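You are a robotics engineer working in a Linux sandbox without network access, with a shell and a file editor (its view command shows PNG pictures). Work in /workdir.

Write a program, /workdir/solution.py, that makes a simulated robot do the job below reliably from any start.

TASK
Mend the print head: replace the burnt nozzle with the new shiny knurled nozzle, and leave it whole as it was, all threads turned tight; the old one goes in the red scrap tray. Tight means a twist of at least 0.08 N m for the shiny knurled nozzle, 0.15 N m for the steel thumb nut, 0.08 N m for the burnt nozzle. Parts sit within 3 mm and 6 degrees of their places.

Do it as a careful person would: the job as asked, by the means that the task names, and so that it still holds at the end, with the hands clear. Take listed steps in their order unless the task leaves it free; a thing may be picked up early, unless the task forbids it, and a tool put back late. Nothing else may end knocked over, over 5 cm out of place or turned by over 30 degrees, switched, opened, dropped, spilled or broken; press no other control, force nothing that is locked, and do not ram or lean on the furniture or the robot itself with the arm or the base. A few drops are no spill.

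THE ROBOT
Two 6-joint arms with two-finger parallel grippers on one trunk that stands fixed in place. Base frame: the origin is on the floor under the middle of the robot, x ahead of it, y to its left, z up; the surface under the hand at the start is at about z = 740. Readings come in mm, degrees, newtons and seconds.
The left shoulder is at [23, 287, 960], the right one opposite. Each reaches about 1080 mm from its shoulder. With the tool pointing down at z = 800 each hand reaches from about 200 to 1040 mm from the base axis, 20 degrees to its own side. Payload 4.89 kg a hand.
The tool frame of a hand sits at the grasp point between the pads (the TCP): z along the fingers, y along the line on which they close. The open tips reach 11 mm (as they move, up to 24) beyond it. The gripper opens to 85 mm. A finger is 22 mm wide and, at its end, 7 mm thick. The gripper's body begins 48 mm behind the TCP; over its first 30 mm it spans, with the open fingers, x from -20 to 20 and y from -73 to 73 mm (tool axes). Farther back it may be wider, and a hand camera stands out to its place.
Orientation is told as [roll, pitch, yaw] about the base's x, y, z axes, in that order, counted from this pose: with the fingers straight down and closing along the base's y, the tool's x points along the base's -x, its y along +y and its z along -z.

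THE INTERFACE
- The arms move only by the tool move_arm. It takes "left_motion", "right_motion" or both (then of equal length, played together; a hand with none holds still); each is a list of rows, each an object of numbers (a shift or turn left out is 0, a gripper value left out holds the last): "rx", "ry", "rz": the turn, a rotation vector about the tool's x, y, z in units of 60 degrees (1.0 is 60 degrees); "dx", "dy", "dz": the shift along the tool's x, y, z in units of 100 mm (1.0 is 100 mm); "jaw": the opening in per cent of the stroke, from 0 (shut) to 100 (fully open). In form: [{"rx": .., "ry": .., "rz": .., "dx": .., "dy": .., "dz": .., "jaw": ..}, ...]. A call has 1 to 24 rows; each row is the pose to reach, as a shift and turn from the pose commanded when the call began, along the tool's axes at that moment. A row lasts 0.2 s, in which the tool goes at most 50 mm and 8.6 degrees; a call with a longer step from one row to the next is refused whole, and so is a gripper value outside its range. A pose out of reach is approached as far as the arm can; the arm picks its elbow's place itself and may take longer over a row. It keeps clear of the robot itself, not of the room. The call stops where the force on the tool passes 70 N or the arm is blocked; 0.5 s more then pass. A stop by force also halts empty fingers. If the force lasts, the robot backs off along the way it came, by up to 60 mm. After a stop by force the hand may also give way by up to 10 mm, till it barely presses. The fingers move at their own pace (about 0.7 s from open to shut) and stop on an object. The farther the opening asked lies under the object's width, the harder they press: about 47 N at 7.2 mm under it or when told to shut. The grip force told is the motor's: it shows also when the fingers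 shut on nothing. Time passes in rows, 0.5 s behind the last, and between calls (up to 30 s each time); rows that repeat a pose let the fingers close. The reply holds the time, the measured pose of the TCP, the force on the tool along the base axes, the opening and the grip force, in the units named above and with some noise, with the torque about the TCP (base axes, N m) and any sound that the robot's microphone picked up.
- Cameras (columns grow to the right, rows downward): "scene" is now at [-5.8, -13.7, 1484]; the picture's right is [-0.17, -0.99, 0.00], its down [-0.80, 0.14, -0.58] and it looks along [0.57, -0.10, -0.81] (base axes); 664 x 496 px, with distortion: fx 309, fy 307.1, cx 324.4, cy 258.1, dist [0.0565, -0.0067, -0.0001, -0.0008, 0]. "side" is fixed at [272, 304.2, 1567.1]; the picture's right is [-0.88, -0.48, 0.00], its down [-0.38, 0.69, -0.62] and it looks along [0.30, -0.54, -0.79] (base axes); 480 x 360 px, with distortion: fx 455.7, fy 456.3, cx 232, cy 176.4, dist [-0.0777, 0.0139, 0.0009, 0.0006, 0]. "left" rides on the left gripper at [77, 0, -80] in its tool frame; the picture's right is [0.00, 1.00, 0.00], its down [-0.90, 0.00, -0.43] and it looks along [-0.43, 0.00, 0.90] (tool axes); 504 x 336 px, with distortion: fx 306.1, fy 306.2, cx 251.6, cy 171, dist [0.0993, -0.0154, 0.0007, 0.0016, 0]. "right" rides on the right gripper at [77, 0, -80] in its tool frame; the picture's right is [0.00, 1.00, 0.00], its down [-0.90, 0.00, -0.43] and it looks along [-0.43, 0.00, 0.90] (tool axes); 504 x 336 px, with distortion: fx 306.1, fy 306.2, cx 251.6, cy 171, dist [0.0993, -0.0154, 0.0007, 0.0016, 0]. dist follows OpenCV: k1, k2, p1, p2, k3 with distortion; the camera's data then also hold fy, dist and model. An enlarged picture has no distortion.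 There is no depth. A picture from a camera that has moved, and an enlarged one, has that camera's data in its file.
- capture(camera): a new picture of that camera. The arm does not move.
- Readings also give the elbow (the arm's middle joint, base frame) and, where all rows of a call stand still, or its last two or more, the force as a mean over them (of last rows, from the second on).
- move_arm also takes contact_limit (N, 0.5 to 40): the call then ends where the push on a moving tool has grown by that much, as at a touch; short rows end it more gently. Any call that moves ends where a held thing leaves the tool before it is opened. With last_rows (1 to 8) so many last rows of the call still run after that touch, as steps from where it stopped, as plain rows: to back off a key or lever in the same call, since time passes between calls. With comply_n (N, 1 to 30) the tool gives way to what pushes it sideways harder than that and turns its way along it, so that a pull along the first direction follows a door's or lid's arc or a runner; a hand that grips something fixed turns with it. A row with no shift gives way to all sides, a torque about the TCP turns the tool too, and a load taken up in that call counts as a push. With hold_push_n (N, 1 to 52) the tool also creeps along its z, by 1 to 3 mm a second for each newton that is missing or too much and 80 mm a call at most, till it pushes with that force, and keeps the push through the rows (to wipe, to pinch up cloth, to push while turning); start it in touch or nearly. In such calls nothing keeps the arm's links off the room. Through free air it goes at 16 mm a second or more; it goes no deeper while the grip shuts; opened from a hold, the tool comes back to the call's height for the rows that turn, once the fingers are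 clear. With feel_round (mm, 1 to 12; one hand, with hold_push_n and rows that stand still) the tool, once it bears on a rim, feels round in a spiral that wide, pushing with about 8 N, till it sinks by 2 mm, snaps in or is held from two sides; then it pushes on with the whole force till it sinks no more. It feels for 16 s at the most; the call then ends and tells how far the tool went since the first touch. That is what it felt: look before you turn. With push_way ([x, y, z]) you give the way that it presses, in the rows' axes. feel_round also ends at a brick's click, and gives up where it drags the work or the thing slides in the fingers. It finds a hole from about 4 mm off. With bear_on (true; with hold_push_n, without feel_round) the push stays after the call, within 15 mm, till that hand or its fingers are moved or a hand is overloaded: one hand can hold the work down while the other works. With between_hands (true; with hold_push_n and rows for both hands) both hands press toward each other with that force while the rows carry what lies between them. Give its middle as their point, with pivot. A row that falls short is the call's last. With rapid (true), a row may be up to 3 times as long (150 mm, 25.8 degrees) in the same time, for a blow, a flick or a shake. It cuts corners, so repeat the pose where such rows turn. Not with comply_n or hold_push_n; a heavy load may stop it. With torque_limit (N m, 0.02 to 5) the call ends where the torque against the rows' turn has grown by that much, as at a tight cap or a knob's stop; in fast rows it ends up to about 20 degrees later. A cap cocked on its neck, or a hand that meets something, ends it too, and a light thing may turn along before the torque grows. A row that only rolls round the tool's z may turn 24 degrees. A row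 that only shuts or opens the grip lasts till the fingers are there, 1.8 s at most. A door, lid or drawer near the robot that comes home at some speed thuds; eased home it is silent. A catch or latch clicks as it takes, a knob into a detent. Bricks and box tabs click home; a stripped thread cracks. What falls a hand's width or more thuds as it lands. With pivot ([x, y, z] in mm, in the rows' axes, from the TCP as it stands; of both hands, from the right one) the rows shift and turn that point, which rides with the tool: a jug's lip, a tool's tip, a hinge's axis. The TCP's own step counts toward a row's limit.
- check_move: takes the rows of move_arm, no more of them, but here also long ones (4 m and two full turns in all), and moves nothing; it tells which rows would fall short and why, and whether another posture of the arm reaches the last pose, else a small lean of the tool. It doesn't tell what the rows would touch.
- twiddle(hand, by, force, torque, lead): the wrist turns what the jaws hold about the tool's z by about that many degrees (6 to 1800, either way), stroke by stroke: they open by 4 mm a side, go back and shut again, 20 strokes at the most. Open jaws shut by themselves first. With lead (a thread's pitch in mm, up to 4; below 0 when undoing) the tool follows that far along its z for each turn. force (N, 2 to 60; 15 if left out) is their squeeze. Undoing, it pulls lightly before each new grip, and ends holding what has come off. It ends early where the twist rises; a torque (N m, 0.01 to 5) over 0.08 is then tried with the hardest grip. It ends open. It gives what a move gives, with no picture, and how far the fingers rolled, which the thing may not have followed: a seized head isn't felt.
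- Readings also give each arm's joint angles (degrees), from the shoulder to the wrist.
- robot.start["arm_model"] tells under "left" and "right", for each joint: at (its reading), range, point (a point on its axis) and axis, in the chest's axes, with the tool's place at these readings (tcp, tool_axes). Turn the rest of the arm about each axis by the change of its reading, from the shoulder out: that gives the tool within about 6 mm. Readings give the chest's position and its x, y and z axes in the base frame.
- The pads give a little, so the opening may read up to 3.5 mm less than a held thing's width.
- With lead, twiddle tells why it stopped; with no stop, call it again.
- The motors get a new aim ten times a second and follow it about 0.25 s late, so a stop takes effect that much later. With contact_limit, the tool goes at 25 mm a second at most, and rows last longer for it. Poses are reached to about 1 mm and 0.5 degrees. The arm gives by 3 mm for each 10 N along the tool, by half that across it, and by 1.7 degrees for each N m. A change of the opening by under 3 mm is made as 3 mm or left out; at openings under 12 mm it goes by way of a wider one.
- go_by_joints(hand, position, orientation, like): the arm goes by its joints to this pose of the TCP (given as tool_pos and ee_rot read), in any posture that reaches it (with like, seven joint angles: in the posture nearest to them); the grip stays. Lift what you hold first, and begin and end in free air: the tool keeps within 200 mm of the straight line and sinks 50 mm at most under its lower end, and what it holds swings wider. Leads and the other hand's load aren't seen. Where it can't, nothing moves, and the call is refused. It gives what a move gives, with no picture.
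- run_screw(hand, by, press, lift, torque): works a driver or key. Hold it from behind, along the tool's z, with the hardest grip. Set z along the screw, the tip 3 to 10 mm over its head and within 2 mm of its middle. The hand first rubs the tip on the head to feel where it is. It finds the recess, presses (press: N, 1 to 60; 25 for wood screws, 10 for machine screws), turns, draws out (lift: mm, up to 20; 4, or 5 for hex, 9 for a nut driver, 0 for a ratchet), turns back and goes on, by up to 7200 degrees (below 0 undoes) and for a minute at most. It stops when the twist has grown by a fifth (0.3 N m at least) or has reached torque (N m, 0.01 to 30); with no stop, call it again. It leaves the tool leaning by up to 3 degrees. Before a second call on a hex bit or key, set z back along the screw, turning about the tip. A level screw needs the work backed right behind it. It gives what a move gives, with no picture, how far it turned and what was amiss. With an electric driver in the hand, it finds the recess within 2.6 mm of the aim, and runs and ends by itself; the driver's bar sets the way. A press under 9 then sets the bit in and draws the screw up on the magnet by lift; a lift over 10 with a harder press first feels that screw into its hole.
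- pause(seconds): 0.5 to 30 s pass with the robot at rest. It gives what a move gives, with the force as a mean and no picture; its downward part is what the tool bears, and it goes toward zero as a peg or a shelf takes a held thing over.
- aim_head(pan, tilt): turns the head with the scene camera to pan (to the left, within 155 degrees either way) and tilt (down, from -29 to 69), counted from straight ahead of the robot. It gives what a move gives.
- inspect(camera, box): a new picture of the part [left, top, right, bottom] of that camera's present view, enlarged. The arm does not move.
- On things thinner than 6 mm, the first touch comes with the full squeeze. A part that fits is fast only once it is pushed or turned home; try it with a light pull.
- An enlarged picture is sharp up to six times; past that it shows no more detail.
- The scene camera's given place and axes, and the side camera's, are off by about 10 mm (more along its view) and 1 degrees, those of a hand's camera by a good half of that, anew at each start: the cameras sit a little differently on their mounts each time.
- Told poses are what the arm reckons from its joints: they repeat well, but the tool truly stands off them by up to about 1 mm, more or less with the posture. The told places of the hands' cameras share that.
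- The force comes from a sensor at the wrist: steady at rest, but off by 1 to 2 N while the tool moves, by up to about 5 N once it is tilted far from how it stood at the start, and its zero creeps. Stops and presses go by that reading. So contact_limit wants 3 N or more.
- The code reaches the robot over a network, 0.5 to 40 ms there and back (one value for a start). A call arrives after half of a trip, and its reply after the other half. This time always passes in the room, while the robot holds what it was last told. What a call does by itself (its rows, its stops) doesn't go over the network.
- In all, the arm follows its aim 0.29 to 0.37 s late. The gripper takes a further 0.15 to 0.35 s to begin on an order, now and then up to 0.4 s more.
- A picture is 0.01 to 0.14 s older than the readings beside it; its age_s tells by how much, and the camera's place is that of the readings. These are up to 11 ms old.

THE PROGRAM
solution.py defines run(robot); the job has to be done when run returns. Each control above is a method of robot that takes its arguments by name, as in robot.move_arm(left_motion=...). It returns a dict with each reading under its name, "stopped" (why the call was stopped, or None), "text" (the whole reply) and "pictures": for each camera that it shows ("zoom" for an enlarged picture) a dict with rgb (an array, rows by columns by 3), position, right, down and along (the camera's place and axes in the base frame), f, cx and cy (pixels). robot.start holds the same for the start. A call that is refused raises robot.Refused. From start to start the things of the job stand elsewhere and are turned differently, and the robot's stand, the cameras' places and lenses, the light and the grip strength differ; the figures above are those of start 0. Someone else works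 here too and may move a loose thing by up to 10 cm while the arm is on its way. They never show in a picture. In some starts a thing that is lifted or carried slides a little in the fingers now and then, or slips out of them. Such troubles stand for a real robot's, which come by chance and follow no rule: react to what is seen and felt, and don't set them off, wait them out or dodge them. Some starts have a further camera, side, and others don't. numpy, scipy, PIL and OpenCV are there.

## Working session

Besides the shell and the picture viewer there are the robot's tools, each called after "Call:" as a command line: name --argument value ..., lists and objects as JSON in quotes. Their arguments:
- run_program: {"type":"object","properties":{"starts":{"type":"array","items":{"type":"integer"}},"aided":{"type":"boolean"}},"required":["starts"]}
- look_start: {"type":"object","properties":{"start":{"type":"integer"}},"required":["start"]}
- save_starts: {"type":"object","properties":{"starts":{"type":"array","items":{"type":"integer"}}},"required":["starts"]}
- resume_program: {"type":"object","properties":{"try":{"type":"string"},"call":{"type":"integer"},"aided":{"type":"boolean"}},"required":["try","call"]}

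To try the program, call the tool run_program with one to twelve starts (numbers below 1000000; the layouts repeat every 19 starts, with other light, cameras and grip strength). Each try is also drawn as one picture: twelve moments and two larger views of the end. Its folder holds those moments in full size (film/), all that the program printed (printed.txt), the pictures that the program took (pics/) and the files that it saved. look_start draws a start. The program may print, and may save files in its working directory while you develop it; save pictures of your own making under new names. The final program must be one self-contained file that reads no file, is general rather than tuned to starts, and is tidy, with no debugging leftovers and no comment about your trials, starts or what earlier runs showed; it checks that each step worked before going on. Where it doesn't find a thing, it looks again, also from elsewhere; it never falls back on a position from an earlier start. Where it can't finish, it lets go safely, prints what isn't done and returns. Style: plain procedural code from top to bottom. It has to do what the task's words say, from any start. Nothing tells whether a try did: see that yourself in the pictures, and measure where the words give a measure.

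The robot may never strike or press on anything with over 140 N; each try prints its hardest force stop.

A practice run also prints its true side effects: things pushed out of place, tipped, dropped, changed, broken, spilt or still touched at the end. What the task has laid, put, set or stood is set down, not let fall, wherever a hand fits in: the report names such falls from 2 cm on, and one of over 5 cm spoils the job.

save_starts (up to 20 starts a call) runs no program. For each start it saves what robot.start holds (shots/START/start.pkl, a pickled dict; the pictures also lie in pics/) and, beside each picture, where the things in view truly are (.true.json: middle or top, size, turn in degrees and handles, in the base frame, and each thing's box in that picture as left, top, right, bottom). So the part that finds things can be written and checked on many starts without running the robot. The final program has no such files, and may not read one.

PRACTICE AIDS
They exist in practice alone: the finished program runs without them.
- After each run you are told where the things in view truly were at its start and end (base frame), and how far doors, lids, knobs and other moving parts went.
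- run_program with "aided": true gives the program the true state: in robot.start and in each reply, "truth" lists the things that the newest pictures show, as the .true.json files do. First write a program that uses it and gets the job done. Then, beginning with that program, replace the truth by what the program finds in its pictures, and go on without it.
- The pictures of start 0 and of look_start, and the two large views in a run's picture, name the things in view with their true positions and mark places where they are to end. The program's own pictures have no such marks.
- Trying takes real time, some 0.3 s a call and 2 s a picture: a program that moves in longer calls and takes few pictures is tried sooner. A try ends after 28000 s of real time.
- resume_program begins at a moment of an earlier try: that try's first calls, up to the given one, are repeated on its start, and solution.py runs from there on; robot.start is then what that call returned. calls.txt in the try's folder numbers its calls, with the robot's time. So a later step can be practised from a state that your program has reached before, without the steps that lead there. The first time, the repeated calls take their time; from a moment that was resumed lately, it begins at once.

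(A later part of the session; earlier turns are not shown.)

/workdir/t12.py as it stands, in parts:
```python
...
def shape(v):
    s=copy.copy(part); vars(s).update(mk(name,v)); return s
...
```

View /workdir/runs/056_start431/film.png

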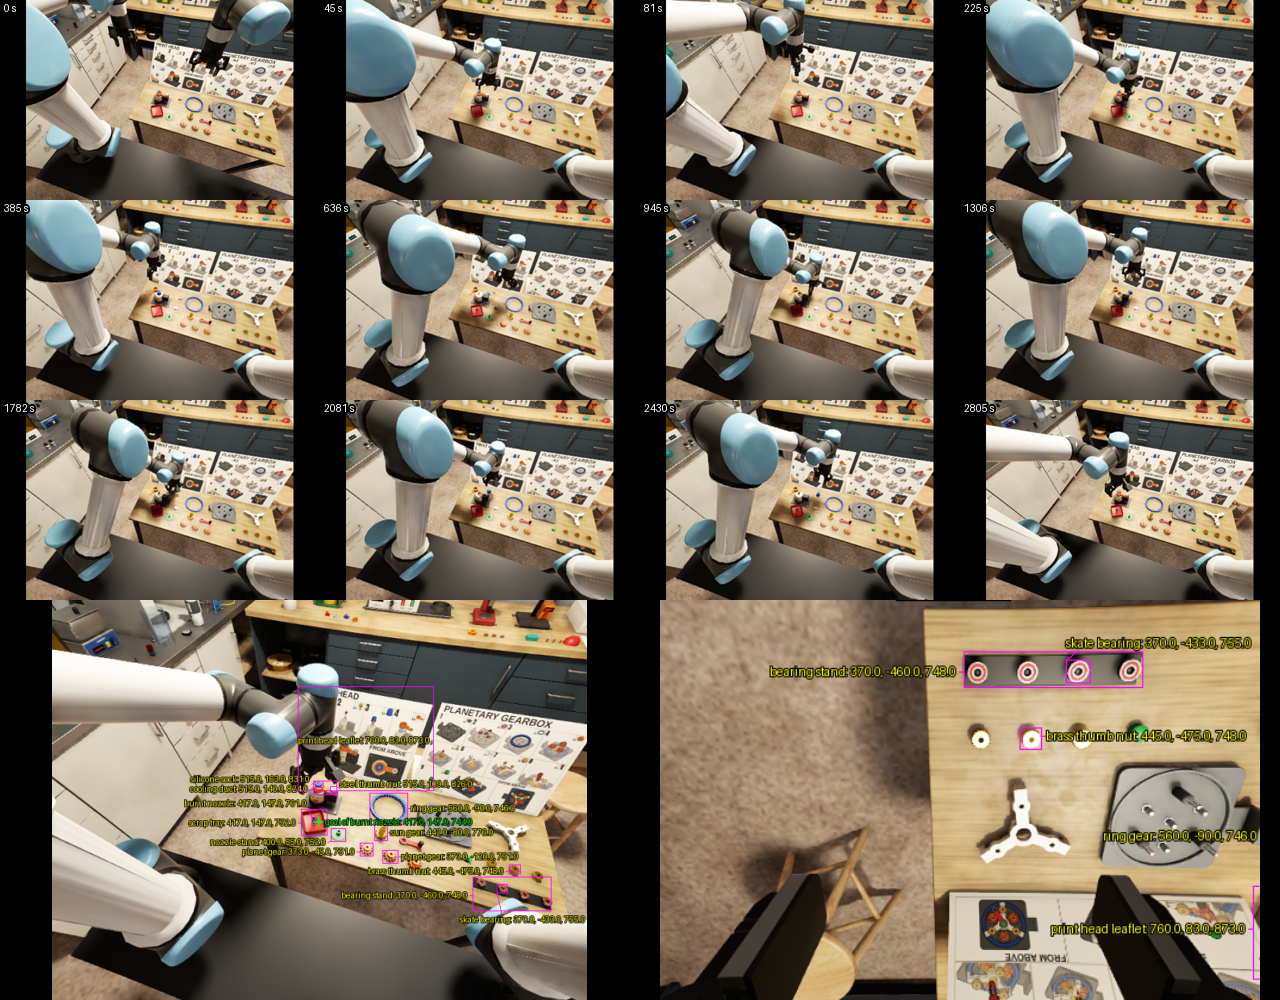

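View /workdir/runs/056_start437/film.png

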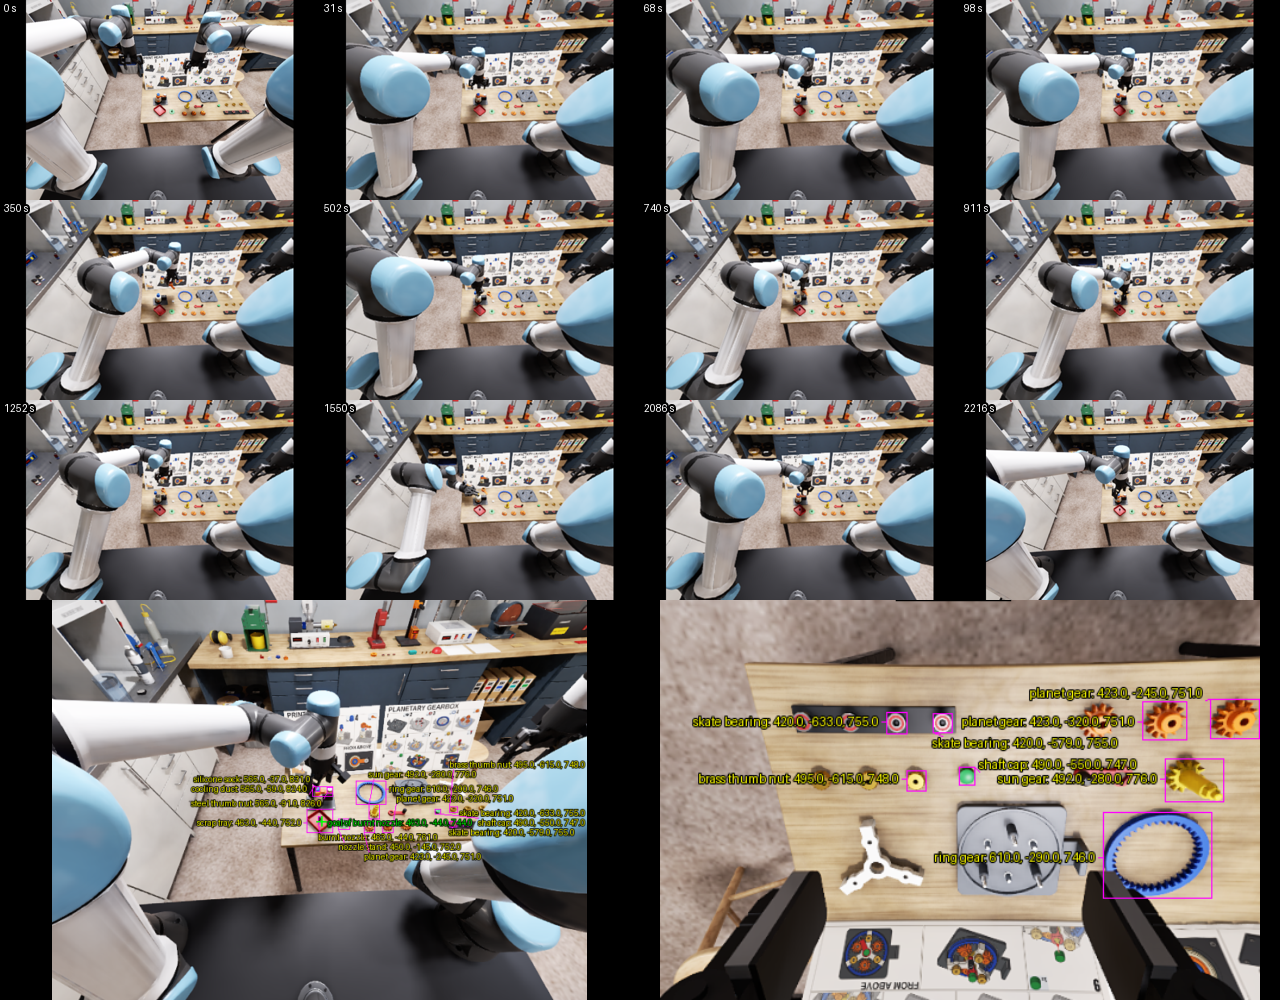

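```bash
cd /workdir && sed -n 1205,1428p solution.py; tail -30 runs/056_start440/calls.txt | cut -c1-260; ls runs/056_start440/pics | tail -12
```

```text
# ---------------------------------------------------------------- the steps of the job

def on_head(pose):
    return pose[0][2] > S.table + 50


def take_off(part):
    """Take a part off the head and set it on the table."""
    if not S.failures or on_head(locate(part)):
        take(part)
        set_aside()
        if on_head(locate(part)):
            raise Trouble(f'the {part.name} is still on the head')


def in_tray(pose):
    place, frame = TRAY.pose
    return (np.abs((pose[0] - place) @ frame) < [38, 33, 20]).all()


def scrap(part):
    """Put a part in the scrap tray, unless it is seen to lie there."""
    if S.failures or not on_head(part.pose):
        locate(part)
    locate(TRAY)
    if in_tray(part.pose):
        return
    take(part)
    travel(TRAY.pose[0], S.angles[0])
    if not still_there(TRAY):
        locate(TRAY)
    check_hold()
    floor, lean = TRAY.pose[0] - 8 * UP, landing_lean(part, S.held[1])
    points = obstacles(heights(part), floor)
    options = [landing(part, floor, (yaw, 0, lean + more), points)
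               for more in (0, -30, 30) for yaw in range(0, 360, 15)]
    set_down([(score - abs(angles[2] - lean), hand, angles) for score, hand, angles, _ in options])
    if not in_tray(locate(part)):
        raise Trouble(f'the {part.name} is not in the tray')


def fetch(part):
    """Take a part in a grip that will do to put it on the head, turning or moving it on the table as needed."""
    for attempt in range(4):
        take(part)
        if fits(part, S.held[1]):
            return
        set_aside(shun=30 * attempt)
        locate(part)
    raise Trouble(f'no good grip on the {part.name} was found')


def sight_tab():
    """Touch up the held duct's place along the pads by the hole in its tab, which lies right under the camera."""
    place, frame = S.held
    picture = {**close_up(tcp() + hand_frame() @ (place + frame @ [-STUD, 0, -6]), 15), **S.mount}
    quality, (seen, _) = refine([picture], TAB, S.held, [1, 1, 0, 0, 0, 0])
    if quality > 0.25:
        S.held = np.r_[seen[0], place[1:]], frame


def lower_onto_seat(part):
    """Line the held part up over its seat, lower it till it rests there and let go of it."""
    seat, seat_frame = seat_of(part)
    yaw = heading(seat_frame[:, 0]) if part in (DUCT, NUT) else middle_yaw(seat)
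    if tilt_of(S.held[1]) > 45:  # it lies across the fingers, so the hand is laid level, well in from the table's edge
        carry(seat - 60 * way(yaw + 85), yaw + 85, SAFE)
        check_hold()
        move(S.aim, S.angles + [0, 0, 90])
        move(np.r_[(seat - framed(*S.angles) @ S.held[0])[:2], S.aim[2]], step=15)
    else:
        carry(seat, yaw)
    move(seat + (part.rise + 8) * UP - framed(*S.angles) @ S.held[0])
    for nudge in (0, -0.7, 0.7):
        if not (check_hold() and fits(part, S.held[1])):
            raise Trouble(f'the {part.name} has slid in the fingers')
        angles = S.angles * [1, 0, 0] + [0, 0, -pitch_of(S.held[1]) if part in (NEW, DUCT) else 0]
        if part is DUCT:
            sight_tab()
            angles[0] = near(yaw + nudge - heading(S.held[1][:, 0]), angles[0])
        home = seat - framed(*angles) @ S.held[0]
        move(home + (part.rise + 4) * UP, angles)
        move(home - 3 * UP, step=2, contact_limit=15 if part is SOCK else 5)
        if tcp()[2] - home[2] > part.loose and part.tight:
            down = (-UP @ hand_frame() @ TOOL).tolist()
            act('move_arm', left_motion=[{}] * 3, hold_push_n=8, feel_round=4, push_way=down)
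            take_bearings()
        if tcp()[2] - home[2] <= part.loose:
            return release()
        move(home + (part.rise + 8) * UP, step=5)
    raise Trouble(f'the {part.name} does not go onto its seat')


def tighten(part):
    """Screw a part down, with the fingers following it, then prove its twist with the wrist's sensor."""
    reach_for_seated(part)
    home = seat_of(part)[0] - hold_from_above(part)
    for _ in range(5):
        if twist(by=1800, force=15, lead=1, torque=1.5 * part.tight):
            break
        move(np.r_[home[:2], min(S.aim[2], home[2] + 3)], S.angles * [1, 0, 0])
    else:
        raise Trouble(f'the {part.name} does not draw tight')
    move(home, S.angles * [1, 0, 0], step=2)
    close_on(part)
    slack, twists = S.now['left_moment'][2], [0]
    while max(twists) < 1.5 * part.tight and len(twists) < 9:
        move(S.aim, S.angles - [3, 0, 0])
        twists.append(S.now['left_moment'][2] - slack)
    jaws(part.opening)
    if max(twists) < 1.2 * part.tight:
        raise Trouble(f'the {part.name} bore only {max(twists):.2f} N m')


def press_sock():
    """Press the sock home with the finger tips on either side of the nozzle's tip."""
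    home = seat_of(SOCK)[0] + (13.3 + tip_reach(10)) * UP
    travel(home, S.angles[0], jaw=10)
    move(np.r_[home[:2], SOCK.pose[0][2] + 13.3 + tip_reach(10) + 6])
    move(home - 15 * UP, step=1, contact_limit=38)
    if 'snap' not in S.now['text']:
        act('move_arm', left_motion=[{}] * 8, hold_push_n=50)
        take_bearings()
    move(home + 20 * UP, jaw=20)


def at_home(part, pose):
    seat, frame = seat_of(part)
    aligned = part is not DUCT or abs(near(heading(pose[1][:, 0]) - heading(frame[:, 0]), 0)) < 4
    upright = part.tight or tilt_of(pose[1]) < 5
    down = abs(pose[0][2] - seat[2]) < (4 if part is DUCT else 2.2)
    return on_seat(part, pose) and aligned and upright and down


def put_on(part):
    """Put a part on the head and make it fast."""
    if not at_home(part, locate(part)):
        fetch(part)
        lower_onto_seat(part)
    if part.tight:
        tighten(part)
    if part is SOCK:
        press_sock()
    part.pose = seat_of(part)
    if not at_home(part, locate(part)):
        raise Trouble(f'the {part.name} does not sit home')


def fallen_pose(part):
    """Where a part that has slipped out most likely is: back on its seat, or on the table under the hand."""
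    place = tcp() + hand_frame() @ S.held[0]
    if apart(place, seat_of(part)[0]) < 10:
        return seat_of(part)
    roll, lean, level = part.rests[0]
    return np.r_[place[:2], S.table + level], framed(0, roll, lean)


def let_go():
    """Set down whatever is in the hand and rise clear. Tells whether that worked."""
    for _ in range(4):
        try:
            if S.part and holding():
                set_aside()
            elif S.part:
                S.part.pose = fallen_pose(S.part)
                S.part = S.held = None
            if holding():
                jaws(min(jaw_width() + 10, 85))
            if tcp()[2] < S.table + 100:
                withdraw(S.aim + 30 * hand_frame()[:, 2], contact_limit=15)
            travel(S.aim, S.angles[0], 220)
            return True
        except (Trouble, ValueError, S.robot.Refused) as trouble:
            print(f'While letting go: {trouble}.')
    return False


def park_right_arm():
    frame = Rotation.from_euler('xyz', S.now['right_ee_rot'], degrees=True).as_matrix() @ TOOL
    shift = (np.array([400., -560., 1100.]) - S.now['right_tool_pos']) @ frame / 100
    act('move_arm', right_motion=[dict(zip(('dx', 'dy', 'dz'), (shift * i / 20).tolist())) for i in range(1, 21)])


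def get_ready(robot):
    """Forget all, note how the hand's camera is mounted, and put the right arm out of the way."""
    vars(S).update(robot=robot, now=robot.start, table=740., mount_error=np.zeros(6), first_bare=None,
                   part=None, held=None, tried=[], failures=0, aim=np.zeros(3), angles=np.zeros(3))
    for thing in PARTS + [TRAY, HEAD]:
        thing.pose = None
    take_bearings()
    S.camera = act('capture', camera='left')['pictures']['left']
    S.mount = {key: np.array(S.camera[key]) @ hand_frame() for key in ('right', 'down', 'along')}
    S.mount['position'] = (S.camera['position'] - tcp()) @ hand_frame()
    park_right_arm()


def run(robot):
    get_ready(robot)
    steps = [('find and measure the head', measure_head),
             ('find the new nozzle', locate, NEW),
             ('take off the thumb nut', take_off, NUT),
             ('take off the cooling duct', take_off, DUCT),
             ('take off the silicone sock', take_off, SOCK),
             ('put the burnt nozzle in the scrap tray', scrap, OLD),
             ('screw in the new nozzle', put_on, NEW),
             ('press on the silicone sock', put_on, SOCK),
             ('put on the cooling duct', put_on, DUCT),
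             ('screw on the thumb nut', put_on, NUT),
             ('see that the burnt nozzle lies in the scrap tray', scrap, OLD)]
    while steps and S.failures < 12:
        words, step, *part = steps[0]
        try:
            step(*part)
        except (Trouble, ValueError, robot.Refused) as trouble:
            print(f'Could not {words}: {trouble}.')
            S.failures += 1
            if not let_go():
                break
        else:
            print(f'Done: {words}.')
            steps, S.failures = steps[1:], 0
    let_go()
    if steps:
        print('Not done: ' + '; '.join(words for words, *_ in steps) + '.')
319 1040.5 s move_arm
320 1041.6 s move_arm
321 1045.5 s move_arm
322 1046.6 s move_arm
323 1048.5 s move_arm
324 1116.0 s twiddle
325 1117.1 s move_arm
326 1181.6 s twiddle
327 1182.7 s move_arm
328 1217.4 s twiddle
329 1218.5 s move_arm
330 1220.5 s move_arm
331 1221.6 s move_arm
332 1223.1 s move_arm
333 1224.4 s move_arm
334 1225.5 s move_arm
335 1228.7 s move_arm
336 1228.7 s inspect
337 1232.9 s move_arm
338 1233.0 s inspect
339 1238.7 s move_arm
340 1240.2 s move_arm
341 1240.3 s inspect
342 1244.2 s move_arm
343 1244.2 s inspect
344 1246.0 s move_arm
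345 1246.0 s inspect
346 1250.0 s move_arm
347 1250.0 s inspect
348 1251.5 s move_arm
373_zoom.json
373_zoom.png
375_zoom.json
375_zoom.png
378_zoom.json
378_zoom.png
381_zoom.json
381_zoom.png
383_zoom.json
383_zoom.png
385_zoom.json
385_zoom.png
```

```bash
cd /workdir && timeout 100 python - <<'E'
import glob, cv2, numpy as np
tiles=[]
for s in [424]+list(range(430,441)):
    z=sorted(glob.glob(f'runs/056_start{s}/pics/*_zoom.png'), key=lambda p:int(p.split('/')[-1].split('_')[0]))
    row=[]
    for p in (z[-6], z[-1]):
        im=cv2.imread(p); h,w=im.shape[:2]; k=230/max(h,w)
        im=cv2.resize(im,(int(w*k),int(h*k)),interpolation=cv2.INTER_AREA)
        t=np.zeros((230,230,3),np.uint8); t[:im.shape[0],:im.shape[1]]=im
        cv2.putText(t,str(s),(4,18),0,0.6,(255,255,0),2); row.append(t)
    tiles.append(np.hstack(row))
cv2.imwrite('end_sheet_056.png',np.vstack([np.hstack(tiles[i:i+3]) for i in range(0,12,3)]))
E
for s in 424 430 431 432 433 434 435 436 437 438 439 440; do cmp -s runs/056_start$s/solution.py solution.py && echo "$s same file, $(grep -c '^Done' runs/056_start$s/printed.txt) done, $(grep -c 'bore only\|Not done' runs/056_start$s/printed.txt) twist/unfinished"; done
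```

```text
424 same file, 11 done, 0 twist/unfinished
430 same file, 11 done, 0 twist/unfinished
431 same file, 11 done, 0 twist/unfinished
432 same file, 11 done, 0 twist/unfinished
433 same file, 11 done, 0 twist/unfinished
434 same file, 11 done, 0 twist/unfinished
435 same file, 11 done, 0 twist/unfinished
436 same file, 11 done, 0 twist/unfinished
437 same file, 11 done, 0 twist/unfinished
438 same file, 11 done, 0 twist/unfinished
439 same file, 11 done, 0 twist/unfinished
440 same file, 11 done, 0 twist/unfinished
```

View /workdir/end_sheet_056.png

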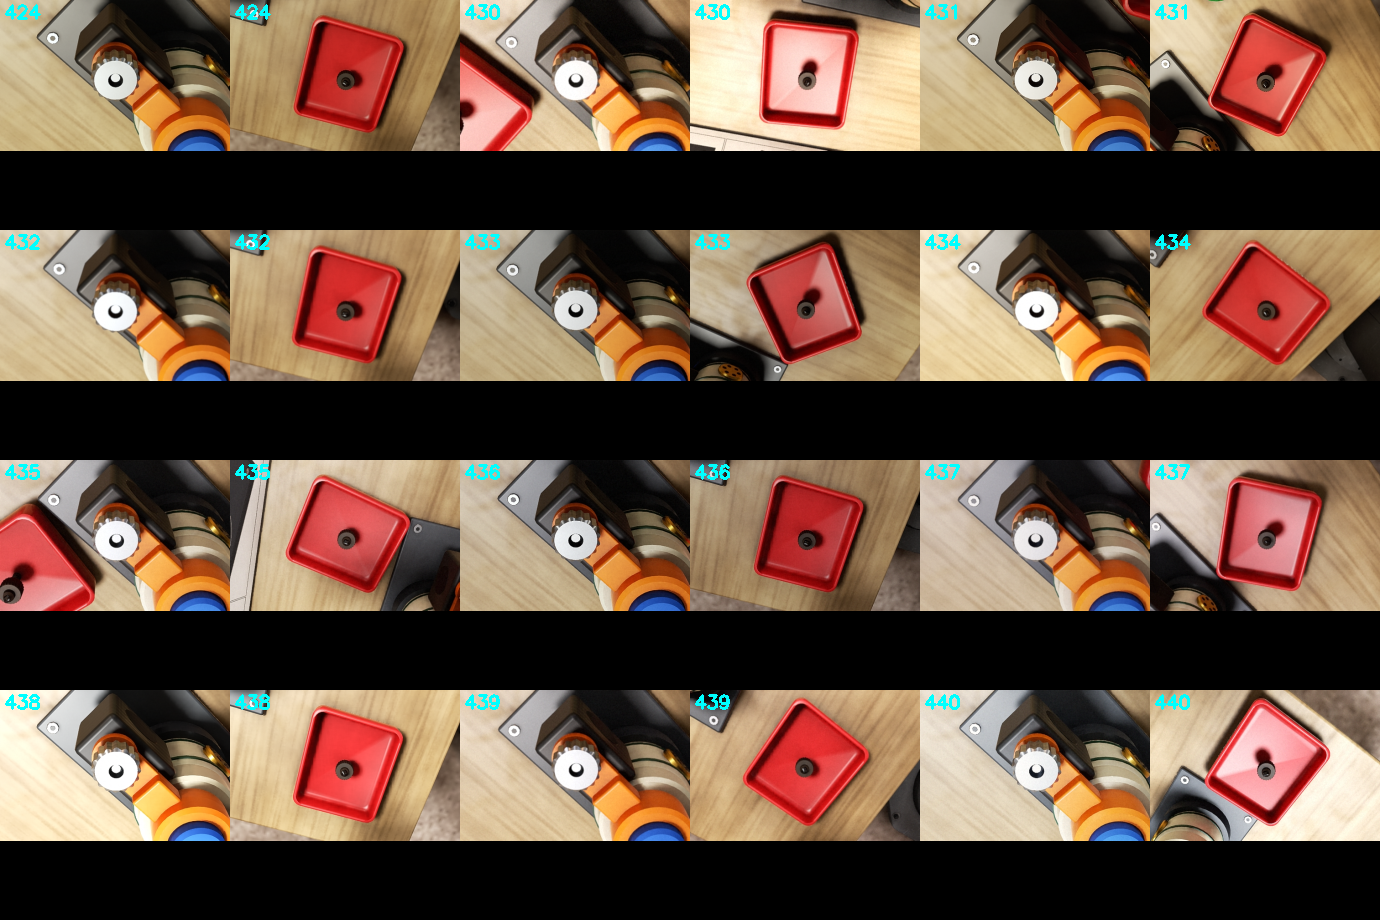

